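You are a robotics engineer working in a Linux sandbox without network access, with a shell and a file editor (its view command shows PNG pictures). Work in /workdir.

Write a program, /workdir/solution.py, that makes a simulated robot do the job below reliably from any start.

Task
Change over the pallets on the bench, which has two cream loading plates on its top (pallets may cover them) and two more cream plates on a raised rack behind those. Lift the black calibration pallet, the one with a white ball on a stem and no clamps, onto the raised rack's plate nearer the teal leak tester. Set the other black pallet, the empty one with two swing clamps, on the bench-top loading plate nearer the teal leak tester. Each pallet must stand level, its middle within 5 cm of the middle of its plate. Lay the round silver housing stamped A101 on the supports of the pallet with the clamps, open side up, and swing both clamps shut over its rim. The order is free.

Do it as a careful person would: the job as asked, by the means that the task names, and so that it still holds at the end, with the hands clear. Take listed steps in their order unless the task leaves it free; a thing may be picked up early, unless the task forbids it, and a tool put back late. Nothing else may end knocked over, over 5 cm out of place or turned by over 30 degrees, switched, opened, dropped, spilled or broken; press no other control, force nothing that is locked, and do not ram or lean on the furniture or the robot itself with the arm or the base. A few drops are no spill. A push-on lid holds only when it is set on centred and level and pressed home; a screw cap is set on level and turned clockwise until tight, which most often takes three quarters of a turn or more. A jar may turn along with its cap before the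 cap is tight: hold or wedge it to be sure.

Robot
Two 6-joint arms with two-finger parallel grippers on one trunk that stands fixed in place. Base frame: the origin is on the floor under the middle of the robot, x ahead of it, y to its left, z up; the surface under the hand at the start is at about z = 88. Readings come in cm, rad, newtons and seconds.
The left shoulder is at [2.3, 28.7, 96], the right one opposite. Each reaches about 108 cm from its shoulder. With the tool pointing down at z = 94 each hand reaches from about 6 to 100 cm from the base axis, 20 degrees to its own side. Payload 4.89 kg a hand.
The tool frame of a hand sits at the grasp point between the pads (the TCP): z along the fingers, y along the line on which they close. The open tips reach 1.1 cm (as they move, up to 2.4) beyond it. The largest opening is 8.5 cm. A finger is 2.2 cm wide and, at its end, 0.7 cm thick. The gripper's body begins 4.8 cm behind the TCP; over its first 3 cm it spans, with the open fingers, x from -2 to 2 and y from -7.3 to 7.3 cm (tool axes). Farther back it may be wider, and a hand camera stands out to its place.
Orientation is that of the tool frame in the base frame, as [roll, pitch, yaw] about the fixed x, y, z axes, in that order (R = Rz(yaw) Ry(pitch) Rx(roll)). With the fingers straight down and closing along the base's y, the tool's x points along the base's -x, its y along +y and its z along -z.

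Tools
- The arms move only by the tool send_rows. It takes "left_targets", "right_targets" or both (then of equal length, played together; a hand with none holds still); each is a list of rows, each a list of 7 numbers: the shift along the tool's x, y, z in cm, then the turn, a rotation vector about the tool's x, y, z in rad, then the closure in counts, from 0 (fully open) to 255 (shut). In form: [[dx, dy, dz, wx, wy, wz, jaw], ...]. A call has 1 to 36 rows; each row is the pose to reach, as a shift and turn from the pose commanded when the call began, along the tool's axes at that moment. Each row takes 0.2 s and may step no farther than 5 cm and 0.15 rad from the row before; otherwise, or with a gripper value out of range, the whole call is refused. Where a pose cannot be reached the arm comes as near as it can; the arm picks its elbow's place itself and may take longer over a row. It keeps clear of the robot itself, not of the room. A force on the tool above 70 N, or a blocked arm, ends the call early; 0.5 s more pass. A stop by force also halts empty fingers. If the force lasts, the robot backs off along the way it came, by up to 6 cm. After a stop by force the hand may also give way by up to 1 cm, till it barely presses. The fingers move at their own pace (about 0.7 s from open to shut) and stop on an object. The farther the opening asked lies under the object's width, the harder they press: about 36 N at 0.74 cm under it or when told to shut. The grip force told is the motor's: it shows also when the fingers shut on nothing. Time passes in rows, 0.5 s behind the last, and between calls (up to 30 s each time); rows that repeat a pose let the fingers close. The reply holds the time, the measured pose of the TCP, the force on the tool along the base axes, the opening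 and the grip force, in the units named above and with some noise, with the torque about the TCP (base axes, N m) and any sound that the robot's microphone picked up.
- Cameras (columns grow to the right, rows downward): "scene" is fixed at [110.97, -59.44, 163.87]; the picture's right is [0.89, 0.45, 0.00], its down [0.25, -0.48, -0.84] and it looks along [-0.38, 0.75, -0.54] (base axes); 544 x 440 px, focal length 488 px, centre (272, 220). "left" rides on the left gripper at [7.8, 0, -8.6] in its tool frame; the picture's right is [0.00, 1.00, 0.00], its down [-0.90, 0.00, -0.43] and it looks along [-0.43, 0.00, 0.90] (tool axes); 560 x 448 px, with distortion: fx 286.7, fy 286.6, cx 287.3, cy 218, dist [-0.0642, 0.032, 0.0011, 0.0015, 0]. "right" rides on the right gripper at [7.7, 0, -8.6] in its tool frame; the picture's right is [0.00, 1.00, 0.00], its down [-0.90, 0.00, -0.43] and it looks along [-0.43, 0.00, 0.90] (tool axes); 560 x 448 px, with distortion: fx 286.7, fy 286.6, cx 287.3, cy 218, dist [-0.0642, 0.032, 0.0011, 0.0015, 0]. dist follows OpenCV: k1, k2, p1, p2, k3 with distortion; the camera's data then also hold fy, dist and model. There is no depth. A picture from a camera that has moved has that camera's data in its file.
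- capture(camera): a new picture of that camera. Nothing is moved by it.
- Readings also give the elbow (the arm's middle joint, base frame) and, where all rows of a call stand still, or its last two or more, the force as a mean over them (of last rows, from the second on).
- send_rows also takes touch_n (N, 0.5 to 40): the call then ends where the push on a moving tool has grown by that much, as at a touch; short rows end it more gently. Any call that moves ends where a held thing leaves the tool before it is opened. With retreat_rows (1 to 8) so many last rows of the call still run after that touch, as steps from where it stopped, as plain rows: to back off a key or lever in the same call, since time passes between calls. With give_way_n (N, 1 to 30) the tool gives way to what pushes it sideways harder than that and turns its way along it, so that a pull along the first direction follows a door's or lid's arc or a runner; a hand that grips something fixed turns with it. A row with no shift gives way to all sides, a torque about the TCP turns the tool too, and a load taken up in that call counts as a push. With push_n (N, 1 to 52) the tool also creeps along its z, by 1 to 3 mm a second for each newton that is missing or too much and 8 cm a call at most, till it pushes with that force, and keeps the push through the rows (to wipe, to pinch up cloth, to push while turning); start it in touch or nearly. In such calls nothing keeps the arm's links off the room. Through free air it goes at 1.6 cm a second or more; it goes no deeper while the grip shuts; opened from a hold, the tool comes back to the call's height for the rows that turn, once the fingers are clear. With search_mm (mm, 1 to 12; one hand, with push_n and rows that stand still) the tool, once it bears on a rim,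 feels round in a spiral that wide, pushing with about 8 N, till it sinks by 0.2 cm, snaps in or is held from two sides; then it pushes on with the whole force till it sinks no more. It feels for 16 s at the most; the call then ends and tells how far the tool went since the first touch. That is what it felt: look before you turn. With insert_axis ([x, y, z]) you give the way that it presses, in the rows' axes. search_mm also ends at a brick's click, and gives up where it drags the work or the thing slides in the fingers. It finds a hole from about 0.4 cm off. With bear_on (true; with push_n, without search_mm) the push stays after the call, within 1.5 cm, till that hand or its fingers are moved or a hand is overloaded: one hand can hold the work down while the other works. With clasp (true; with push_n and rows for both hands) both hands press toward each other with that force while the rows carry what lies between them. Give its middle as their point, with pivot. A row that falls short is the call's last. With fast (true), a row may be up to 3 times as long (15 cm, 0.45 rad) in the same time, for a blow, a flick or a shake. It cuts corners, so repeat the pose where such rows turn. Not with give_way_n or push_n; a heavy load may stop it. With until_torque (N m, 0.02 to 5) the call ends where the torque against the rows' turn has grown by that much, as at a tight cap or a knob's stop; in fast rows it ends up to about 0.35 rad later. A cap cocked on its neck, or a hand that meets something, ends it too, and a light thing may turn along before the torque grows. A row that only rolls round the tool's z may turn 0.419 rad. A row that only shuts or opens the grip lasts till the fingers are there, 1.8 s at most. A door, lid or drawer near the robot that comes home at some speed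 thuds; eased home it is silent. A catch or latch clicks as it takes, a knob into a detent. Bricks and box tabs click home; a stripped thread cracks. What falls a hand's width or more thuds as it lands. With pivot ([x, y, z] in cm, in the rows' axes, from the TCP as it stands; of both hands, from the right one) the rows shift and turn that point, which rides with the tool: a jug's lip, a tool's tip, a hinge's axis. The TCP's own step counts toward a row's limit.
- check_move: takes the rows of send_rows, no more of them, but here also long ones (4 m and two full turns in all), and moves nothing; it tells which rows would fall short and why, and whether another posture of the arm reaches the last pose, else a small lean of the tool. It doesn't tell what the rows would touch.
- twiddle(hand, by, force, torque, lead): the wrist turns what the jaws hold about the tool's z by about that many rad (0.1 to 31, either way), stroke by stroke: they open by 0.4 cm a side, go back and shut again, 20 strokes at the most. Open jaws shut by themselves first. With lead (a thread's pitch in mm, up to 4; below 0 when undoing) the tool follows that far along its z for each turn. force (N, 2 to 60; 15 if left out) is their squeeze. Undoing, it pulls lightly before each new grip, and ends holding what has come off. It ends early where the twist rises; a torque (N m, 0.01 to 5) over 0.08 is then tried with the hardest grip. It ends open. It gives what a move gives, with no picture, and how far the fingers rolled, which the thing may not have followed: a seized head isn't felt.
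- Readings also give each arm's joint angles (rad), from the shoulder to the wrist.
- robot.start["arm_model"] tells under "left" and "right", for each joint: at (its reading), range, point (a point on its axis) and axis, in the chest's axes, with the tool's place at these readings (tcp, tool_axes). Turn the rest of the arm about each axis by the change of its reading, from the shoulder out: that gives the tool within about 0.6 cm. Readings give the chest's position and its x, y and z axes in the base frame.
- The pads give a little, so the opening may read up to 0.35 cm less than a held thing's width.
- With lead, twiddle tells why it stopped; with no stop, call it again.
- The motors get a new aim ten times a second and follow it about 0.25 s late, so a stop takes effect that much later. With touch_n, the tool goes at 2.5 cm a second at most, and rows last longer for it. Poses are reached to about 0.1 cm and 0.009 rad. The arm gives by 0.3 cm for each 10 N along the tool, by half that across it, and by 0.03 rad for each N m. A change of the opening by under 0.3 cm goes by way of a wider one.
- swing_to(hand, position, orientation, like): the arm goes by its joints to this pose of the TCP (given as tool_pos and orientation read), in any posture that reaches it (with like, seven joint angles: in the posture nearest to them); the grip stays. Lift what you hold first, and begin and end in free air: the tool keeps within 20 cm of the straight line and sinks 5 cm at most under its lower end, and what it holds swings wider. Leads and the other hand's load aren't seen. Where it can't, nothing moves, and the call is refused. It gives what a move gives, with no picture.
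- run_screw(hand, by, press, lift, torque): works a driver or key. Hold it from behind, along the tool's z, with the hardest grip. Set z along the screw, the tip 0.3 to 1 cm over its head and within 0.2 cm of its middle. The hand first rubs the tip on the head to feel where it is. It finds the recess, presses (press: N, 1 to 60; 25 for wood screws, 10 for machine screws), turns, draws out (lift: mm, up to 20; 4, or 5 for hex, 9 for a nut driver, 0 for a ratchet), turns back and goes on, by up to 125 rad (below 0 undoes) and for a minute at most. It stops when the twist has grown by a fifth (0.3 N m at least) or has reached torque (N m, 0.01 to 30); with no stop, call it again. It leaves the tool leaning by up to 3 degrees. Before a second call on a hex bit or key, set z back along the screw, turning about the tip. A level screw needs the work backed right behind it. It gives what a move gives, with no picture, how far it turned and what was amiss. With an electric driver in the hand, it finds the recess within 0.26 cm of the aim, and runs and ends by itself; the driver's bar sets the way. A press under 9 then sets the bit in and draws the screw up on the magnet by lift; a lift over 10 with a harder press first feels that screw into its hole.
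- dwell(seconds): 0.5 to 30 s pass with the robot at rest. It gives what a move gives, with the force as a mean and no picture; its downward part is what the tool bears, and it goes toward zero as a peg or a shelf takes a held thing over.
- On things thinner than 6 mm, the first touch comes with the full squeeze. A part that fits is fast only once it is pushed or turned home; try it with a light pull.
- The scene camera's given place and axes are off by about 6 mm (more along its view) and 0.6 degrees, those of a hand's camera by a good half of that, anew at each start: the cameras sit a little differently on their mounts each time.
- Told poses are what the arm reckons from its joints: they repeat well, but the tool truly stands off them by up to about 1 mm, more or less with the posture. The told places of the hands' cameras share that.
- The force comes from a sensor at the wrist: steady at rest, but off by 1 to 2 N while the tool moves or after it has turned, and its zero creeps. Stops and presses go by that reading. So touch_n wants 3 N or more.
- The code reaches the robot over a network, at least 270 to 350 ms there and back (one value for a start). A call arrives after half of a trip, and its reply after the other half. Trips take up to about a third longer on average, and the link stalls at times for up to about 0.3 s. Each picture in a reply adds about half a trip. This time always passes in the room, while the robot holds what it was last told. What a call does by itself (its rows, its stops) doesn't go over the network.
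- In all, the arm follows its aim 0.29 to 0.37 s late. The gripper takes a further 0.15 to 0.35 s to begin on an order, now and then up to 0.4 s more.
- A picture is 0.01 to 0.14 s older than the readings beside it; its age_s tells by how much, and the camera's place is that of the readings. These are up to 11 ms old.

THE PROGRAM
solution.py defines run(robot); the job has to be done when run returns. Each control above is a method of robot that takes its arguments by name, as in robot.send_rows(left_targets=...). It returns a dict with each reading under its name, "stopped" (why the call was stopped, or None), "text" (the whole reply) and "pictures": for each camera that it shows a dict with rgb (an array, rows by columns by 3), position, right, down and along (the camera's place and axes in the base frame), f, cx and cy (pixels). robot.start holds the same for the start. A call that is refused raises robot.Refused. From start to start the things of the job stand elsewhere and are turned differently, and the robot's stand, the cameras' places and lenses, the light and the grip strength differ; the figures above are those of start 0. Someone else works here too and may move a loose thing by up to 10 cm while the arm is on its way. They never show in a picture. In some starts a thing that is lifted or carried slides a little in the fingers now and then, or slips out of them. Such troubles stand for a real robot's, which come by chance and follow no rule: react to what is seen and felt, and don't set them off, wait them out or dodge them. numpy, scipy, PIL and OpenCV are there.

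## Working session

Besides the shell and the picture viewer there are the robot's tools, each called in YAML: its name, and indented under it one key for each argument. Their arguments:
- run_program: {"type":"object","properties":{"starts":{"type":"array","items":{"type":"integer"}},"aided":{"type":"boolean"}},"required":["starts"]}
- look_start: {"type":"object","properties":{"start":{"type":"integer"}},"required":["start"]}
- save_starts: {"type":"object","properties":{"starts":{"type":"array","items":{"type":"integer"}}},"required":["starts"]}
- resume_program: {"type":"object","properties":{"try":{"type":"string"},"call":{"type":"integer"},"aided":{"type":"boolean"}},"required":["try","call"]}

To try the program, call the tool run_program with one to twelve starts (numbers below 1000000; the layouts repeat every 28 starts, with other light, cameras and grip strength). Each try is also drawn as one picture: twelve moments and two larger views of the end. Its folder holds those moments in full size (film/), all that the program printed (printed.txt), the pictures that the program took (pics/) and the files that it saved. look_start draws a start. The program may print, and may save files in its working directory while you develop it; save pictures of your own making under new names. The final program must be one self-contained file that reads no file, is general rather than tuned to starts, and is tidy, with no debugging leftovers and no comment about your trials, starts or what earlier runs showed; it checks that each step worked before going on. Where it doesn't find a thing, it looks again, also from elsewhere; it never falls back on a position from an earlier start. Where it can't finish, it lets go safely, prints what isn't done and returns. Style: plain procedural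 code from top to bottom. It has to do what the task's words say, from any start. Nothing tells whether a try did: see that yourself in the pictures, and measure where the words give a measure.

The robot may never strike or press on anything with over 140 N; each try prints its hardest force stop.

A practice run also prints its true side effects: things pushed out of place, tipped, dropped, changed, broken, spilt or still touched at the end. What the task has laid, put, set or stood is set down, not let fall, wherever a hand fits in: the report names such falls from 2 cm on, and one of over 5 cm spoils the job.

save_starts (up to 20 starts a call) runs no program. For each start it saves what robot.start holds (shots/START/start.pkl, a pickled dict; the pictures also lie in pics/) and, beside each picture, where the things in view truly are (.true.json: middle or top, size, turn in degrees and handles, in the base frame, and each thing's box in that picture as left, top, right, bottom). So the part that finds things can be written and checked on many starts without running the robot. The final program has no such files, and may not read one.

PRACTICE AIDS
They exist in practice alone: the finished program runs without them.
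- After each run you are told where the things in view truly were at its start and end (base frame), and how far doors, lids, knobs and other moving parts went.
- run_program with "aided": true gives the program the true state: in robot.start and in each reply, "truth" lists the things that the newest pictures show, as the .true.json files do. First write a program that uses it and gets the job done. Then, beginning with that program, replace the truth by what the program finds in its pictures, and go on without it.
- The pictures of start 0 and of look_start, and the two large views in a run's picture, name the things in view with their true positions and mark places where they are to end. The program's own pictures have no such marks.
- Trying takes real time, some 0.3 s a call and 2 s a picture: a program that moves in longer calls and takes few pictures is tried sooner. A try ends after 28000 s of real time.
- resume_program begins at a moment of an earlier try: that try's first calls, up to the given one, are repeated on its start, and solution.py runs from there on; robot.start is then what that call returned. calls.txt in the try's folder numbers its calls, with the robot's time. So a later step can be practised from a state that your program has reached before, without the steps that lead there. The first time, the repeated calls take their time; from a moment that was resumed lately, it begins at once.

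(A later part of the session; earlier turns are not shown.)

```bash
cd /workdir; cat dev/mk.sh; wc -l dev/p1.py dev/p2.py dev/p3.py; cat dev/p1.py
```

```text
#!/bin/sh
cd /workdir; cat dev/p1.py dev/p2.py dev/p3.py $1 > solution.py; python -c "import ast;ast.parse(open('solution.py').read())"; python -B -c "import solution"; wc -l solution.py
  411 dev/p1.py
  112 dev/p2.py
  284 dev/p3.py
  807 total
"""Pallet changeover: calibration pallet to the rack, clamp pallet to the loading plate,
housing onto the clamp pallet, both clamps shut.

The hand on the leak tester's side does the work. Things are found by fitting models of their
edges to that hand's pictures. Lengths are in cm, angles in degrees, poses are 4x4 matrices.
"""
from types import SimpleNamespace

import cv2
import numpy as np
from scipy.interpolate import interp1d
from scipy.optimize import least_squares
from scipy.spatial.transform import Rotation

BENCH_Z = 88.0
PLATE_Z = BENCH_Z + 1.2
RACK_Z = BENCH_Z + 13.0
TRAVEL_Z = BENCH_Z + 21.0
WIDE = 8.5


class Trouble(Exception):
    """A step cannot be finished."""


# ---------------------------------------------------------------- geometry

def frame(x=0.0, y=0.0, z=0.0, yaw=0.0, pitch=0.0, roll=0.0):
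    pose = np.eye(4)
    pose[:3, :3] = Rotation.from_euler("ZYX", [yaw, pitch, roll], degrees=True).as_matrix()
    pose[:3, 3] = x, y, z
    return pose


def numbers(pose):
    """The arguments of frame() that give this pose."""
    return np.r_[pose[:3, 3], Rotation.from_matrix(pose[:3, :3]).as_euler("ZYX", degrees=True)]


def between(a, b):
    """Pose b in the axes of pose a."""
    return np.linalg.inv(a) @ b


def gap(a, b):
    """The distance and the angle between two poses."""
    d = between(a, b)
    return np.linalg.norm(d[:3, 3]), np.degrees(Rotation.from_matrix(d[:3, :3]).magnitude())


def near(a, b, distance, angle):
    return bool(np.all(np.less(gap(a, b), (distance, angle))))


def tilt(pose):
    return np.degrees(np.arccos(np.clip(pose[2, 2], -1, 1)))


def placed(pose, points):
    return np.asarray(points, float) @ pose[:3, :3].T + pose[:3, 3]


def unit(vectors):
    return vectors / (np.linalg.norm(vectors, axis=-1, keepdims=True) + 1e-12)


def wrapped(angle, period=360.0):
    return (angle + period / 2) % period - period / 2


DOWN = frame(pitch=180)


def hand_at(x, y, z, yaw=0.0, lean=0.0, side=0.0):
    """A tool pose with the fingers down, leaning ahead and to the left by these angles."""
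    return frame(x, y, z, yaw, -lean, side) @ DOWN


def raised(pose, by):
    return frame(z=by) @ pose


def backed(tool, by):
    return tool @ frame(z=-by)


def level_at(pose, height):
    x, y, _, yaw, _, _ = numbers(pose)
    return frame(x, y, height, yaw)


# ---------------------------------------------------------------- edge models of the things
# A thing's origin is the middle of its underside (of a plate: of its top). A pallet's x points
# away from its tan block. One row is one edge point: anchor (3), outward direction (3), distance
# from the anchor, shade of the inner side, from where it shows, whether it tells the thing apart.

DARK, BRIGHT = 1, -1
ALWAYS, FAR_SIDE, NEAR_SIDE, BALL = 0, 1, -1, 2
RADIUS, SHADE, SHOWS, MARK = 6, 7, 8, 9


def ring(x, y, z, radius, count, shade, shows=ALWAYS, mark=False):
    angles = (np.arange(count) + 0.5) * 2 * np.pi / count
    return [[x, y, z, np.cos(a), np.sin(a), 0, radius, shade, shows, mark] for a in angles]


def sides(xs, half_width, z, shade, shows):
    return [[x, 0, z, 0, s, 0, half_width, shade, shows, False] for x in xs for s in (-1, 1)]


def end(x, ys, z, shade, shows):
    return [[x, y, z, np.sign(x), 0, 0, 0, shade, shows, False] for y in ys]


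def rings(places, *args, **options):
    return [row for x, y in places for row in ring(x, y, *args, **options)]


def corners(x, y):
    return [(x, y), (x, -y), (-x, y), (-x, -y)]


LUGS = [(10.25 * np.cos(a), 10.25 * np.sin(a)) for a in np.radians(np.arange(0, 360, 36))]
POSTS = corners(7.4, 4.0)
RIM_Z = 3.4
BOSS_Z, BOSS_RADIUS = 7.8, 3.96
DECK = (sides(np.linspace(-11, 11, 23), 8.8, 1.6, DARK, FAR_SIDE)
        + end(12.5, np.linspace(-7.3, 7.3, 21), 1.6, DARK, FAR_SIDE)
        + end(-12.5, [-7.3, -6.6, -5.9, 5.9, 6.6, 7.3], 1.6, DARK, FAR_SIDE)
        + sides(np.linspace(-17.2, -14.2, 4), 4.65, 2.9, DARK, FAR_SIDE)
        + end(-17.8, np.linspace(-4, 4, 9), 2.9, DARK, FAR_SIDE)
        + rings([(-15.2, 2.8), (-15.2, -2.8)], 3.05, 0.45, 6, DARK))
HUB = ring(0, 0, 8.35, 0.72, 16, BRIGHT, mark=True)

# period: the turn after which it looks the same; grip: the tool's pose on it; opening: of the
# fingers on their way there; touch: the force (N) that tells it is borne; clear: its pose when just
# lifted off; carry_z: the height it is carried over; least_lean: of the hand, to reach its goal.
BALL_PALLET = SimpleNamespace(
    name="calibration pallet", period=360, opening=4.0, touch=18, least_lean=34,
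    grip=backed(hand_at(0, 0, 7.8, yaw=-20, lean=35), 0.4),
    clear=frame(z=1.4), carry_z=RACK_Z + 1.3,
    edges=np.array(DECK + ring(0, 0, 11.2, 0.98, 12, BRIGHT, BALL, mark=True)
                   + ring(0, 0, 1.6, 1.3, 24, DARK, NEAR_SIDE, mark=True)
                   + ring(0, 0, 2.4, 1.3, 24, BRIGHT, NEAR_SIDE)))
# Held by its central disc and tipped towards the tan block, so that both pads bear the same load.
CLAMP_PALLET = SimpleNamespace(
    name="clamp pallet", period=360, opening=WIDE, touch=18, least_lean=-25,
    grip=hand_at(0, 0, 6.5, yaw=-90),
    clear=frame(x=-12.5, z=0.5, pitch=-11) @ frame(x=12.5), carry_z=PLATE_Z + 1.0,
    edges=np.array(DECK + HUB + rings(POSTS, 7.45, 0.92, 8, BRIGHT, FAR_SIDE)
                   + rings(POSTS, 7.45, 0.92, 14, BRIGHT, NEAR_SIDE, mark=True)
                   + rings(POSTS, 1.6, 1.03, 14, DARK, NEAR_SIDE, mark=True)))
HOUSING = SimpleNamespace(
    name="housing", period=36, opening=4.0, touch=6, least_lean=-25,
    grip=hand_at(0, 9.4, 3.0, side=-9.5),
    clear=frame(z=1.4), carry_z=PLATE_Z + 9.6,
    edges=np.array(ring(0, 0, RIM_Z, 9.96, 40, BRIGHT) + ring(0, 0, 1.0, 4.06, 24, DARK)
                   + ring(0, 0, RIM_Z, 9.11, 50, DARK, mark=True)
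                   + ring(0, 0, 1.0, 4.71, 24, BRIGHT, NEAR_SIDE, mark=True)
                   + ring(0, 0, 0.5, 4.95, 24, DARK, NEAR_SIDE)
                   + rings(LUGS, RIM_Z, 0.2, 4, DARK)))
PLATE = SimpleNamespace(
    name="cream plate", period=180,
    edges=np.array(sides(np.linspace(-13.5, 13.5, 20), 4.97, 0, BRIGHT, ALWAYS)
                   + end(13.98, np.linspace(-4.5, 4.5, 9), 0, BRIGHT, ALWAYS)
                   + end(-13.98, np.linspace(-4.5, 4.5, 9), 0, BRIGHT, ALWAYS)
                   + rings(corners(11.5, 3.8), 0, 0.45, 8, DARK, mark=True)))

# From a plate of the rack to about the loading plate in front of it.
STATION = frame(x=-32.3)
# On the clamp pallet: the housing's seat, with its lugs clear of the clamps, and the shut clamps.
SEAT = frame(z=7.5, yaw=60)
PIVOTS = [frame(8.9, 8.0, 11.5, yaw=222), frame(-8.9, -8.0, 11.5, yaw=42)]
CLAMP_SHUT, CLAMP_OPEN = 0, 95
CLAMP = np.array(sides(np.linspace(-1.1, 1.1, 8), 0.55, 1.8, DARK, FAR_SIDE)
                 + sides(np.linspace(-1.1, 1.1, 4), 0.55, 1.0, DARK, NEAR_SIDE)
                 + sides(np.linspace(2.2, 3.2, 6), 0.56, 0, DARK, FAR_SIDE)
                 + sides(np.linspace(1.6, 3.2, 9), 0.56, -0.45, DARK, NEAR_SIDE)
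                 + end(3.38, np.linspace(-0.35, 0.35, 4), 0, DARK, ALWAYS)
                 + end(-1.65, np.linspace(-0.2, 0.2, 3), 1.4, DARK, ALWAYS))


# ---------------------------------------------------------------- pictures

def make_view(picture, mount, tool=None, opening=0.0):
    """A picture with its camera's pose; mount corrects the pose that came with it."""
    camera = np.eye(4)
    camera[:3] = np.array([picture[k] for k in ("right", "down", "along", "position")]).T
    rgb = np.asarray(picture["rgb"], np.float32)
    return SimpleNamespace(
        rgb=rgb, grey=cv2.GaussianBlur(rgb.mean(axis=2), (0, 0), 0.8), camera=camera @ mount,
        focal=np.array([picture["f"], picture.get("fy", picture["f"])]),
        centre=np.array([picture["cx"], picture["cy"]]) - 0.5,
        lens=picture.get("dist", np.zeros(5)), tool=tool, opening=opening)


def project(view, points):
    local = (points - view.camera[:3, 3]) @ view.camera[:3, :3]
    x, y = np.moveaxis(np.clip(local[..., :2] / np.maximum(local[..., 2:], 1e-3), -3, 3), -1, 0)
    k1, k2, p1, p2, k3 = view.lens
    r2 = np.minimum(x * x + y * y, 2.5)
    gain = 1 + r2 * (k1 + r2 * (k2 + r2 * k3))
    bent = np.stack([x * gain + 2 * p1 * x * y + p2 * (r2 + 2 * x * x),
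                     y * gain + 2 * p2 * x * y + p1 * (r2 + 2 * y * y)], axis=-1)
    return view.centre + view.focal * bent


def sample(image, pixels):
    """The image's values at a 2-D array of pixel places."""
    return cv2.remap(image, pixels.astype(np.float32), None, cv2.INTER_CUBIC,
                     borderMode=cv2.BORDER_REPLICATE)


def in_sight(view, points):
    """Which points lie within the picture and are not behind the camera's own gripper."""
    pixels = project(view, points)
    seen = np.all((pixels > 3) & (pixels < np.array(view.grey.shape[::-1]) - 4), axis=-1)
    if view.tool is None:
        return seen
    eye = between(view.tool, view.camera)[:3, 3]
    rays = placed(np.linalg.inv(view.tool), points) - eye + 1e-9
    jaw = view.opening / 2
    tip = 2.6 - 1.2 * (view.opening / 8.5) ** 2
    boxes = [((-1.3, jaw - 0.15, -2), (1.3, jaw + 1.7, tip)),
             ((-1.7, jaw, -7), (1.7, jaw + 3.2, tip - 3.6)),
             ((-2.0, 0, -12), (2.0, 7.3, -4.3))]
    for box in boxes:
        for side in (-1, 1):
            a, b = [(np.multiply(corner, (1, side, 1)) - eye) / rays for corner in box]
            enter, leave = np.minimum(a, b).max(axis=-1), np.maximum(a, b).min(axis=-1)
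            seen &= ~((enter < leave) & (enter < 1) & (leave > 0))
    return seen


def match_edges(view, thing, pose, reach):
    """Looks across each edge that should show, up to reach pixels, for a step in brightness."""
    edges = thing.edges
    anchors, outward = edges[:, :3], edges[:, 3:6]
    to_eye = unit(between(pose, view.camera)[:3, 3] - anchors - edges[:, [RADIUS]] * outward)
    axis = np.where(edges[:, [SHOWS]] == BALL, to_eye, [0, 0, 1])
    tangent = unit(np.cross(axis, outward))
    outward = np.cross(tangent, axis)
    points = anchors + edges[:, [RADIUS]] * outward
    facing = np.sum(outward * to_eye, axis=1)
    shown = (in_sight(view, placed(pose, points))
             & ~((edges[:, SHOWS] == FAR_SIDE) & (facing > 0.02))
             & ~((edges[:, SHOWS] == NEAR_SIDE) & (facing < 0.1)))
    if thing is CLAMP_PALLET:
        rise = BOSS_Z - points[:, 2]
        crossing = points + to_eye * (rise / to_eye[:, 2])[:, None]
        shown &= (rise < 0) | (np.hypot(crossing[:, 0], crossing[:, 1]) > BOSS_RADIUS)
    pixels = project(view, placed(pose, points))
    along = unit(project(view, placed(pose, points + 0.01 * tangent)) - pixels)
    across = along[:, ::-1] * (-1, 1)

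    offsets = np.arange(-reach - 1, reach + 1.25, 0.5)
    profile = sample(view.grey, pixels[:, None] + offsets[:, None] * across[:, None])
    slope = (profile[:, 2:] - profile[:, :-2]) * edges[:, [SHADE]]
    outline = np.isin(edges[:, [SHOWS]], (FAR_SIDE, BALL))
    slope = np.where(outline, np.maximum(slope, -0.5 * slope), slope)
    before, here, after = slope[:, :-2], slope[:, 1:-1], slope[:, 2:]
    contrast = here / (profile[:, 2:-2] + 60)
    peak = (here >= before) & (here > after) & (contrast > 0.015)
    merit = np.sqrt(contrast * peak) * np.exp(-0.5 * (offsets[2:-2] / reach) ** 2)
    best = np.arange(len(edges)), merit.argmax(axis=1)
    bend = np.maximum(2 * here[best] - before[best] - after[best], 1e-6)
    offset = offsets[2:-2][best[1]] + 0.25 * (after[best] - before[best]) / bend
    found = shown & peak[best]
    distance = np.linalg.norm(placed(pose, points) - view.camera[:3, 3], axis=1)
    tolerance = np.maximum(1.2, 0.09 * view.focal[0] / distance)
    return SimpleNamespace(
        shown=shown, agrees=found & (np.abs(offset) < tolerance), points=points[found],
        across=across[found], pixels=(pixels + offset[:, None] * across)[found])


def misses(view, match, pose):
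    """By how many pixels the matched edge points miss the edges seen, at this pose."""
    return np.sum((project(view, placed(pose, match.points)) - match.pixels) * match.across, axis=1)


FREE = np.array([1, 1, 1, 5, 5, 5.0])
LEVEL = FREE * [1, 1, 1, 1, 0, 0]
FLAT = FREE * [1, 1, 0, 1, 0, 0]


def fit(view, thing, pose, slack, reaches=(8, 4, 2, 2)):
    """Draws the pose onto the edges seen; slack is how readily each of its six numbers gives."""
    for reach in reaches:
        match = match_edges(view, thing, pose, reach)
        change = least_squares(
            lambda c: np.r_[misses(view, match, pose @ frame(*(c * slack))), c * reach / 6],
            np.zeros(6), loss="cauchy", f_scale=reach / 4, max_nfev=15).x
        pose = pose @ frame(*(change * slack))
    return pose


def support(view, thing, pose):
    """The share of the thing's edges, and of its telling ones, that the picture bears out."""
    match = match_edges(view, thing, pose, 4)
    marks = match.shown & (thing.edges[:, MARK] > 0)
    overall = match.agrees.sum() / max(match.shown.sum(), 40)
    telling = match.agrees[marks].sum() / max(marks.sum(), 8)
    return min(overall, telling + 0.1)


def lugs_matched(view, pose):
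    """The housing's pose, turned about its axis so that the lugs lie on their dark holes."""
    turns = [pose @ frame(yaw=a) for a in np.arange(-18, 18, 0.5)]
    holes = np.array([placed(turned, [(x, y, RIM_Z) for x, y in LUGS]) for turned in turns])
    around = np.min([sample(view.grey, project(view, holes + (x, y, 0)))
                     for x, y in corners(0.27, 0.27)], axis=0)
    depth = (around - sample(view.grey, project(view, holes))).clip(0) * in_sight(view, holes)
    return turns[int(depth.sum(axis=1).argmax())]


def best_fit(view, thing, guesses, slack, needed, reaches=(8, 4, 2, 2)):
    """The best fit that starts from one of the guesses, or None if none has the needed support."""
    best = None
    for guess in guesses:
        pose = fit(view, thing, guess, slack, reaches)
        if thing is HOUSING:
            pose = fit(view, thing, lugs_matched(view, pose), slack, (2,))
        share = support(view, thing, pose)
        if share > needed:
            best, needed = pose, share
        if share > 0.9:
            break
    return best


def likely_poses(view, thing, plane):
    """The poses on a plane, around its origin, at which the picture looks most like the thing."""
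    cell, size, margin = 0.5, 180, 40
    steps = (np.arange(size) - size / 2) * cell
    xs, ys = np.meshgrid(steps, steps, indexing="ij")
    slopes = {}
    for level in np.unique(thing.edges[:, 2]):
        grid = placed(plane, np.dstack([xs, ys, np.full_like(xs, level)]))
        flat = cv2.GaussianBlur(np.log(sample(view.grey, project(view, grid)) + 40), (0, 0), 0.7)
        slope = np.array(np.gradient(flat))
        slope *= in_sight(view, grid) / (np.hypot(*slope) + 0.03)
        slopes[level] = np.pad(slope, ((0, 0), (margin, margin), (margin, margin)))

    yaws = np.arange(-thing.period / 2, thing.period / 2, 4.5)
    scores = np.zeros((len(yaws), size, size), np.float32)
    points = thing.edges[:, :3] + thing.edges[:, [RADIUS]] * thing.edges[:, 3:6]
    for score, yaw in zip(scores, yaws):
        cells = np.rint(placed(frame(yaw=yaw), points)[:, :2] / cell).astype(int) + margin
        rising = placed(frame(yaw=yaw), thing.edges[:, 3:6] * thing.edges[:, [SHADE]])
        for (i, j), (a, b, _), level in zip(cells, rising.tolist(), thing.edges[:, 2]):
            window = slopes[level][:, i:i + size, j:j + size]
            score += a * window[0] + b * window[1]

    likely = []
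    for _ in range(6):
        k, i, j = np.unravel_index(scores.argmax(), scores.shape)
        likely.append((scores[k, i, j], plane @ frame(steps[i], steps[j], 0, yaws[k])))
        alike = np.abs(wrapped(yaws - yaws[k], thing.period)) < 25
        scores[alike, max(i - 5, 0):i + 6, max(j - 5, 0):j + 6] = -np.inf
    return likely


def scan(view, thing, planes):
    """The poses of all such things in the picture that lie about on one of the planes."""
    likely = [entry for plane in planes for entry in likely_poses(view, thing, plane)]
    fits = [best_fit(view, thing, [fit(view, thing, guess, FLAT, (8,))],
                     LEVEL if thing is PLATE else FREE, 0.55)
            for _, guess in sorted(likely, key=lambda entry: -entry[0])[:24]]
    poses = []
    for pose in sorted((p for p in fits if p is not None), key=lambda p: -support(view, thing, p)):
        if all(gap(pose, other)[0] > 8 for other in poses):
            poses.append(pose)
    return poses


def odd_planes(spot):
    """The planes on which a thing may lie there when it leans on something or rests on top of it."""
    tips = [(0, 0)] + [(heading, lean) for lean in (20, 35, 50) for heading in range(0, 360, 30)]
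    return [frame(*spot[:2, 3], BENCH_Z + 4, heading, lean) @ frame(z=offset)
            for heading, lean in tips for offset in range(-6, 10, 3)]


def clamp_angle(view, pivot):
    """How far the clamp on this pivot stands open, by its dark outline; None if it is not seen."""
    bands = np.array([CLAMP[:, :3] + (CLAMP[:, [RADIUS]] + out) * CLAMP[:, 3:6]
                      for out in (0, -0.1, -0.2, 0.2)])
    best, needed = None, 0.6
    for angle in range(CLAMP_SHUT - 6, CLAMP_OPEN + 7):
        pose = pivot @ frame(yaw=angle)
        facing = np.sum(CLAMP[:, 3:6] * (between(pose, view.camera)[:3, 3] - bands[0]), axis=1)
        points = placed(pose, bands[:, facing * CLAMP[:, SHOWS] <= 0])
        *inside, outside = np.log(sample(view.grey, project(view, points)) + 40)
        contrast = np.clip((outside - np.min(inside, axis=0)) / 0.15, 0, 1)
        score = np.mean(contrast * in_sight(view, points[-1]))
        if score > needed:
            best, needed = angle, score
    return best


def teal_places(view):
    """The places on the bench at which this picture shows teal."""
    xs, ys = np.meshgrid(np.arange(30.0, 110), np.arange(-100.0, 100), indexing="ij")
    grid = np.dstack([xs, ys, np.full_like(xs, BENCH_Z + 5)])
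    seen = in_sight(view, grid)
    if not seen.any():
        return grid[seen]
    colours = sample(cv2.blur(view.rgb, (3, 3)), project(view, grid)).clip(1, 255)
    cast = np.median((colours / colours.mean(axis=2, keepdims=True))[seen], axis=0)
    hue, saturation, value = cv2.split(cv2.cvtColor(colours / cast, cv2.COLOR_RGB2HSV))
    teal = seen & (hue > 175) & (hue < 208) & (saturation > 0.25) & (value > 45)
    return grid[cv2.morphologyEx(teal.astype(np.uint8), cv2.MORPH_OPEN, np.ones((3, 3))) > 0]
```

```bash
cd /workdir; cat dev/p2.py
```

```text
# ---------------------------------------------------------------- moving

def read(arm, name):
    return arm.reading[f"{arm.hand}_{name}"]


def tool_pose(arm):
    return frame(*read(arm, "tool_pos"), *np.degrees(read(arm, "orientation"))[::-1])


def gripping(arm):
    return arm.opening == 0 and read(arm, "grip_width") > 0.4


def rows_for(arm, poses):
    steps = [between(tool_pose(arm), pose) for pose in poses]
    closure = 255 * (1 - arm.opening / WIDE)
    rows = [np.r_[s[:3, 3], Rotation.from_matrix(s[:3, :3]).as_rotvec(), closure] for s in steps]
    return {f"{arm.hand}_targets": np.array(rows).tolist()}


def send(arm, poses, **options):
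    """Takes the tool through these poses; tells whether it got there without being stopped."""
    for first in range(0, len(poses), 36):
        part = poses[first:first + 36]
        arm.reading = arm.robot.send_rows(**rows_for(arm, part), **options)
        if arm.reading["stopped"] or not near(tool_pose(arm), part[-1], 0.9, 2):
            return False
    return True


def path(stops, shares):
    """Tool poses at these shares of a way through the stops, on which the wrist stays ahead."""
    values = [numbers(stop @ DOWN) for stop in stops]
    lengths = np.cumsum([0] + [gap(a, b)[0] + 1e-3 for a, b in zip(stops, stops[1:])])
    return [frame(*v) @ DOWN for v in interp1d(lengths / lengths[-1], values, axis=0)(shares)]


def move(arm, target, pace=4.0, **options):
    """A straight, eased move of at most pace cm a row."""
    start = tool_pose(arm)
    change = numbers(target @ DOWN) - numbers(start @ DOWN)
    length = max(np.linalg.norm(change[:3]), np.abs(change[3:]).sum() / 1.6)
    shares = (1 - np.cos(np.linspace(0, np.pi, int(length * np.pi / 2 / pace) + 3)[1:])) / 2
    return send(arm, path([start, target], shares) + [target], **options)


def set_jaws(arm, opening):
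    arm.opening = opening
    send(arm, [tool_pose(arm)] * 3)


def travel(arm, target):
    """Takes the empty hand to the target, over the top of the things on the bench."""
    start = tool_pose(arm)
    stops = [raised(p, TRAVEL_Z - p[2, 3]) for p in (start, target) if p[2, 3] < TRAVEL_Z - 1]
    for stop in (stops if gap(start, target)[0] > 3 else []) + [target]:
        move(arm, stop)
        if arm.reading["stopped"]:
            raise Trouble(f"the arm was stopped on its way ({arm.reading['stopped']})")


# ---------------------------------------------------------------- looking

def look(arm):
    picture = arm.robot.capture(camera=arm.hand)["pictures"][arm.hand]
    return make_view(picture, arm.mount, tool_pose(arm), read(arm, "grip_width"))


def look_at(arm, pose, distance, yaw=0.0, lean=0.0, roll=0.0):
    """A view of a place from over it, tipped as the place is."""
    arm.opening = WIDE
    stand = backed(pose @ hand_at(0, 0, 0, yaw - numbers(pose)[3], lean), distance)
    travel(arm, raised(stand, max(TRAVEL_Z - stand[2, 3], 0)) @ frame(yaw=roll))
    return look(arm)


def survey(arm, pose, distance):
    """A view of a place from the side of the arm's base; the farther away, the more it leans."""
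    x, y = pose[:2, 3] - arm.robot.start["arm_model"][arm.hand]["point"][0][:2]
    lean = np.clip(np.hypot(x, y) - 60, 0, 30)
    return look_at(arm, pose, distance, np.degrees(np.arctan2(y, x)), lean)


def refit(view, thing, pose, others=()):
    """Measures a thing that should be about at this pose, or one of the others; None if it is not."""
    shifts = np.diag([0.7, 0.7, 0.7, 4, 4, 4])
    guesses = [pose, *others] + [pose @ frame(*shift) for shift in np.r_[shifts, -shifts]]
    return best_fit(view, thing, guesses, FREE, 0.65, (20, 20, 10, 10, 5, 2, 2))


def calibrate(arm, plate):
    """Finds how the camera sits on the hand from several views of a plate; gives the plate's pose."""
    sights = []
    for stand in ((24, -35, 30, -80), (24, -15, 25, 0), (24, 5, 30, 80), (14, -15, 40, 0)):
        view = look_at(arm, plate @ frame(x=-4), *stand)
        pose = refit(view, PLATE, plate)
        if pose is not None:
            sights.append((view, match_edges(view, PLATE, pose, 2)))
    if len(sights) < 3:
        raise Trouble("the rack's plate cannot be seen well enough")

    def errors(c):
        pose, shift = plate @ frame(c[6], c[7], 0, c[8]), np.linalg.inv(frame(*c[:6]))
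        return np.concatenate([misses(view, match, view.camera @ shift @ between(view.camera, pose))
                               for view, match in sights] + [c[:6]])

    c = least_squares(errors, np.zeros(9), loss="soft_l1", f_scale=0.5).x
    arm.mount = arm.mount @ frame(*c[:6])
    return plate @ frame(c[6], c[7], 0, c[8])
```

```bash
cd /workdir; cat dev/p3.py
```

```text
# ---------------------------------------------------------------- finding

def find_tester(left, right):
    """The place of the teal leak tester."""
    views = [make_view(left.robot.start["pictures"]["scene"], np.eye(4)), look(left), look(right)]
    places = np.concatenate([teal_places(view) for view in views])
    for arm in (left, right):
        if len(places) < 50:
            places = teal_places(survey(arm, frame(60, 50 * arm.side, BENCH_Z), 40))
    if len(places) < 50:
        raise Trouble("the leak tester is not in sight")
    return frame(*np.median(places, axis=0))


def find_rack_plate(arm, tester):
    """The one of the rack's two plates that is nearer the tester."""
    plates = []
    for x, y in ((95, 15), (90, 30), (95, 0), (80, 15), (95, 45)):
        spot = frame(x, y * arm.side, RACK_Z)
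        for plate in scan(survey(arm, spot, 27), PLATE, [spot]):
            if abs(plate[2, 3] - RACK_Z) < 3 and all(gap(plate, p)[0] > 8 for p in plates):
                plates.append(level_at(plate, RACK_Z))
        if len(plates) >= 2:
            return min(plates, key=lambda plate: gap(plate, tester)[0])
    raise Trouble("the rack's two plates are not in sight")


def find(arm, thing, around, within=200):
    """Looks for a thing at a likely place, then over the bench; a second view must bear it out."""
    spots = [frame(x, y * arm.side, BENCH_Z) for x in (36, 60) for y in (-28, -5, 18, 40)]
    spots.sort(key=lambda spot: gap(spot, around)[0])
    for spot in [around] + spots:
        view = survey(arm, spot, 30)
        poses = scan(view, thing, [spot])
        if not poses and thing is not PLATE and gap(spot, around)[0] < 20:
            poses = scan(view, thing, odd_planes(spot))
        for pose in sorted(poses, key=lambda pose: gap(pose, around)[0]):
            if gap(pose, around)[0] < within:
                pose = refit(survey(arm, raised(pose, 5), 22), thing, pose)
                if pose is not None:
                    return pose
    raise Trouble(f"the {thing.name} is not in sight")


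# ---------------------------------------------------------------- handling

def pick(arm, thing, pose):
    """Closes in on a thing, measuring it anew at each stop, and grips it; gives its pose."""
    distances = [12, 4, 0]
    arm.opening = thing.opening
    travel(arm, backed(pose @ thing.grip, distances[0]))
    for _ in range(8):
        pose = refit(look(arm), thing, pose)
        if pose is None:
            raise Trouble(f"the {thing.name} is no longer where it was")
        grip = pose @ thing.grip
        if near(tool_pose(arm), backed(grip, distances[0]), 0.25 + distances[0] / 20, 3):
            distances.pop(0)
        if not distances:
            set_jaws(arm, 0)
            arm.load, arm.trail = thing, [tool_pose(arm)]
            return held_pose(arm, between(pose, tool_pose(arm)))
        if not move(arm, backed(grip, distances[0]), touch_n=6):
            break
    raise Trouble(f"the fingers did not get round the {thing.name}")


def held_pose(arm, grip):
    """The pose of the load, which may have slid since the tool sat on it at this grip."""
    if arm.reading["stopped"]:
        arm.reading = arm.robot.dwell(seconds=1.5)
    if not gripping(arm):
        raise Trouble(f"the {arm.load.name} is not between the fingers")
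    pose, *swung = [tool_pose(arm) @ frame(pitch=angle) @ np.linalg.inv(grip)
                    for angle in (0, -7, 7, -14, 14, -22, 22)]
    pose = refit(look(arm), arm.load, pose, swung)
    if pose is None:
        raise Trouble(f"the {arm.load.name} is not seen in the hand as it was gripped")
    return pose


def droop(pose):
    """How far the low edge of a tilted load hangs under its middle."""
    return 12.5 * np.sin(np.radians(tilt(pose)))


def aim(thing, grip, place):
    """The tool pose that holds a thing over a place, as level as the hand's least lean allows."""
    _, _, _, yaw, pitch, side = numbers(place @ grip @ DOWN)
    target = hand_at(0, 0, 0, yaw, max(-pitch, thing.least_lean), side)
    hanging = target @ np.linalg.inv(grip)
    target[:3, 3] = place[:3, 3] - hanging[:3, 3]
    return raised(target, droop(between(place, hanging)))


def steer(arm, pose, place, distance, angle, touch):
    """Takes the load to a place, making up for how it hangs in the fingers; gives its pose."""
    for attempt in range(6):
        grip = between(pose, tool_pose(arm))
        target = aim(arm.load, grip, place)
        leeway = 1 + attempt / 2
        if near(tool_pose(arm), target, distance * leeway, angle * leeway):
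            return pose
        move(arm, target, 1.5, touch_n=touch)
        pose = held_pose(arm, grip)
    raise Trouble(f"the {arm.load.name} does not follow the hand")


def route(arm, start, goal):
    """The level places over which the load goes from the start to the goal."""
    if gap(start, goal)[0] < 3:
        return [start]
    low, high = [start], [goal]
    if arm.load is BALL_PALLET and start[2, 3] < RACK_Z - 1:
        # It rises in front of the rack, never under its beam.
        low.append(level_at(goal @ STATION, max(start[2, 3], PLATE_Z)))
    if arm.load is HOUSING:
        # It comes in low from the free side, through the gap between the clamps.
        pallet = goal @ np.linalg.inv(SEAT)
        x, y, _ = between(pallet, start)[:3, 3]
        beside, inside = np.multiply([(3.2, -23), (3.2, -7)], arm.side)
        lane = [(x, beside[1]), beside, inside]
        if np.hypot(x, y) < 8:
            lane = []
        elif abs(x - inside[0]) < 3:
            low, lane = [frame(y=-2 * arm.side) @ start], [inside]
        high = [pallet @ frame(*corner) @ SEAT for corner in lane] + high
    return low + [level_at(stop, max(arm.load.carry_z, start[2, 3])) for stop in low[-1:] + high]


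def carry(arm, pose, goal):
    """Lifts the load and brings it to just clear of the goal; gives its pose there."""
    touch = 2 * arm.load.touch
    for stop in route(arm, level_at(pose, pose[2, 3] + droop(pose)), goal):
        pose = steer(arm, pose, stop @ arm.load.clear, 0.5, 3, touch)
        arm.trail.append(tool_pose(arm))
        touch = 10
    return steer(arm, pose, goal @ arm.load.clear, 0.08, 0.5, touch)


def settle(arm, stops):
    """Goes slowly through the stops and on downwards; tells whether the load came to be borne."""
    stops = [tool_pose(arm), *stops, raised(stops[-1], -2.2)]
    send(arm, path(stops, np.linspace(0, 1, 37)[1:]), touch_n=arm.load.touch)
    return bool(arm.reading["stopped"])


def lower(arm, pose, goal):
    """Sets the load on the goal; one that hangs tilted is rolled flat on its low edge."""
    grip = between(pose, tool_pose(arm))
    landing = aim(arm.load, grip, goal)
    flat = frame(*(goal @ grip - landing)[:3, 3]) @ landing
    if not settle(arm, [landing, flat]):
        raise Trouble(f"nothing bears the {arm.load.name} at its goal")


def put_back(arm):
    """Takes the load, as long as it is held, back the way it came and sets it down there."""
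    for stop in arm.trail[:0:-1]:
        if gripping(arm):
            move(arm, stop, 1.5, touch_n=2 * arm.load.touch)
    if gripping(arm):
        settle(arm, arm.trail[:1])


def let_go(arm):
    set_jaws(arm, arm.load.opening if arm.load else max(arm.opening, 4.0))
    arm.load = None
    move(arm, backed(tool_pose(arm), 12), touch_n=15)


def rests_on(pose, goal):
    off = between(goal, pose)
    return np.hypot(*off[:2, 3]) < 1.5 and abs(off[2, 3]) < 0.4 and tilt(off) < 1.8


def facing_free_side(arm, thing, pose, goal, veer):
    """Of the poses in which a thing looks the same, one whose grip is clear of the clamps."""
    distance = gap(pose, goal)[0]
    facing = numbers(goal)[3] if distance < 8 else veer + (100 * arm.side if distance < 30 else 0)
    turn = facing - numbers(pose)[3]
    return pose @ frame(yaw=turn - wrapped(turn, thing.period))


def transfer(arm, thing, pose, goal):
    """Moves a thing until it is seen to rest on the goal; gives its pose there."""
    nudges = [(0, 0), (0, 0), (0.2, 0), (-0.2, 0), (0, 0.2), (0, -0.2)]
    for veer in (0, 0, 25, 0, -25, 25, 0, -50, 50, 0, 25, 0):
        if rests_on(pose, goal) or not nudges:
            break
        pose = facing_free_side(arm, thing, pose, goal, veer)
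        place = goal @ frame(*nudges[0])
        if thing is HOUSING:
            set_clamps(arm, goal @ np.linalg.inv(SEAT), CLAMP_OPEN)
        try:
            lower(arm, carry(arm, pick(arm, thing, pose), place), place)
            nudges.pop(0)
            pose = goal
        except Trouble as trouble:
            print(f"Trying again: {trouble}.")
            put_back(arm)
            if arm.load and not gripping(arm):
                pose = level_at(tool_pose(arm) @ np.linalg.inv(thing.grip), PLATE_Z)
        let_go(arm)
        seen = refit(look(arm), thing, pose)
        pose = find(arm, thing, pose) if seen is None else seen
    if not rests_on(pose, goal):
        raise Trouble(f"the {thing.name} does not come to rest in its place")
    return pose


def swing(arm, pivot, angle, wanted):
    """Turns a clamp by its knob from its present angle to its stop at the wanted one."""
    x, y, z, yaw, _, _ = numbers(pivot)
    grip = hand_at(x, y, z + 2.7, yaw % 180 - 180 + angle)
    arm.opening = 4.0
    travel(arm, raised(grip, 6))
    if move(arm, grip, touch_n=6):
        set_jaws(arm, 0)
        if gripping(arm):
            turns = np.linspace(0, angle - wanted + 5 * np.sign(angle - wanted), 26)
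            send(arm, [grip @ frame(yaw=turn) for turn in turns], until_torque=0.5)
        set_jaws(arm, 4.0)
    move(arm, raised(tool_pose(arm), 6))


def set_clamps(arm, pallet, wanted):
    """Swings the pallet's clamps until both are seen to stand at the wanted angle."""
    for distance, turn in ((20, -40), (20, -40), (16, -55), (23, -25), (18, -48)):
        view = look_at(arm, pallet @ SEAT, distance, numbers(pallet)[3] + turn)
        angles = [clamp_angle(view, pallet @ pivot) for pivot in PIVOTS]
        amiss = [(pivot, angle) for pivot, angle in zip(PIVOTS, angles)
                 if angle is None or abs(angle - wanted) > 10]
        if not amiss:
            return
        for pivot, angle in amiss:
            if angle is not None:
                swing(arm, pallet @ pivot, angle, wanted)
    raise Trouble("the clamps are not seen at their stops")


# ---------------------------------------------------------------- the job

def run(robot):
    left, right = [SimpleNamespace(robot=robot, hand=hand, side=side, reading=robot.start,
                                   opening=WIDE, mount=np.eye(4), load=None, trail=[])
                   for hand, side in (("left", 1), ("right", -1))]
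    arm = left
    to_do = ["calibration pallet onto the rack", "clamp pallet onto the loading plate",
             "housing onto the clamp pallet", "clamps shut", "last check"]
    try:
        tester = find_tester(left, right)
        arm, idle = (left, right) if tester[1, 3] > 0 else (right, left)
        travel(idle, hand_at(54, 34 * idle.side, BENCH_Z + 72, lean=60))
        rack = calibrate(arm, find_rack_plate(arm, tester))
        station = level_at(rack @ STATION, PLATE_Z)

        transfer(arm, BALL_PALLET, find(arm, BALL_PALLET, station), rack)
        to_do.pop(0)

        plate = level_at(find(arm, PLATE, station, within=12), PLATE_Z)
        pallet = find(arm, CLAMP_PALLET, station @ frame(y=-25 * arm.side))
        pallet = level_at(transfer(arm, CLAMP_PALLET, pallet, plate), PLATE_Z)
        to_do.pop(0)

        housing = find(arm, HOUSING, frame(38, -10 * arm.side, BENCH_Z))
        transfer(arm, HOUSING, housing, pallet @ SEAT)
        to_do.pop(0)

        set_clamps(arm, pallet, CLAMP_SHUT)
        to_do.pop(0)

        for thing, goal in ((BALL_PALLET, rack), (HOUSING, pallet @ SEAT)):
            if not rests_on(find(arm, thing, goal), goal):
                raise Trouble(f"the {thing.name} has not stayed in its place")
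        print("Done: both pallets are in place and the housing is clamped.")
    except (Trouble, robot.Refused) as trouble:
        print(f"Stopped: {trouble}. Not done: {'; '.join(to_do)}.")
        if arm.load and gripping(arm):
            put_back(arm)
        if arm.opening == 0:
            let_go(arm)
```

```bash
cd /workdir; awk 'length > 100 {print FILENAME": "FNR": "length}' dev/p1.py dev/p2.py dev/p3.py; python -m pyflakes solution.py 2>&1 | head; cat dev/harness.py; cat dev/lg; ls runs | tail -20
```

```text
dev/p1.py: 377: 101
dev/p2.py: 88: 102
dev/p2.py: 95: 102
python3.13: No module named pyflakes


# ======== development harness
import pickle,builtins
_LOGF=[]
def dprint(*a): _LOGF.append(' '.join(map(str,a)))
def print(*a): dprint(*a); builtins.print(*a)
np.set_printoptions(precision=2,suppress=True,linewidth=200)
LOG=[]; TRUE={}; VERBOSE=True
_send,_look,_best=send,look,best_fit
def status(arm): return f"t{arm.reading['clock']} {numbers(tool_pose(arm)@DOWN)} F{read(arm,'ft_force')} T{read(arm,'torque')} w{read(arm,'grip_width')} g{read(arm,'grip_force')} {(arm.reading['stopped'] or '')[:75]}"
def send(arm,poses,**o):
    r=_send(arm,poses,**o)
    extra=[l for l in arm.reading['text'].split('\n') if not l.startswith(('left','right','clock','chest','stopped'))]
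    (print if extra else dprint)('  ',status(arm),*extra)
    return r
def look(arm):
    r=arm.robot.capture(camera=arm.hand); picture=r['pictures'][arm.hand]
    TRUE.clear(); TRUE.update({t['name']:t for t in r.get('truth') or []})
    LOG.append(dict(picture,mount=arm.mount,tool=tool_pose(arm),opening=read(arm,'grip_width'),truth=r.get('truth'),fits=[],name=arm.reading['clock']))
    return make_view(picture,arm.mount,tool_pose(arm),read(arm,'grip_width'))
KEY={'calibration pallet':('calibration pallet',[-2.63,0,6.1]),'clamp pallet':('fixture pallet',[-2.63,0,5.47]),'housing':('cast housing',[0,0,1.7])}
INSCAN=[0]
def report(tag,view,thing,p):
    if p is None: dprint(f'   pic{len(LOG)-1} {tag} {thing.name} NONE'); return
    if LOG: LOG[-1]['fits'].append((thing.name,p))
    e=''
    if thing.name in KEY and KEY[thing.name][0] in TRUE:
        t=TRUE[KEY[thing.name][0]]; e=f"err {placed(p,KEY[thing.name][1])-t['centre']} true {t['centre']} {t['yaw']} {t['tilt']}"
    dprint(f'   pic{len(LOG)-1} {tag} {thing.name[:5]} {numbers(p)} s{support(view,thing,p):.2f}',e)
def best_fit(view,thing,*a,**k):
    p=_best(view,thing,*a,**k)
    if not INSCAN[0] and VERBOSE: report('fit',view,thing,p)
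    return p
_scan=scan
def scan(view,thing,h):
    INSCAN[0]=1; r=_scan(view,thing,h); INSCAN[0]=0
    for p in r or [None]: report('scan',view,thing,p)
    return r
_run=run
def run(robot):
    try: _run(robot)
    finally: pickle.dump(LOG,open('pics.pkl','wb')); open('log.txt','w').write('\n'.join(_LOGF)+'\n')
_ca=clamp_angle
def clamp_angle(view,pivot):
    a=_ca(view,pivot); LOG[-1].setdefault('pivots',[]).append(pivot)
    dprint(f'   pic{len(LOG)-1} clamp',a,[t.get('now') for k,t in TRUE.items() if 'swing clamp' in k]); return a
_cal=calibrate
def calibrate(arm,p):
    p=_cal(arm,p); dprint('   mount',numbers(arm.mount),'rack',numbers(p)); return p
#!/bin/sh
sed 's/ T\[[^]]*\]//; s/err \[[^]]*\]//; s/stopped in row \([0-9]*\) (left hand): the/STOP\1/; s/  */ /g; s/\(\.[0-9]\)[0-9]\([] ]\)/\1\2/g' | cut -c1-130
012_start5
012_start6
012_start7
013_start15
014_start15
014_start7
014_start8
014_start9
015_start8
016_start8
017_start8
018_start8
019_start10
019_start11
019_start12
019_start14
019_start16
019_start17
019_start18
019_start19
```

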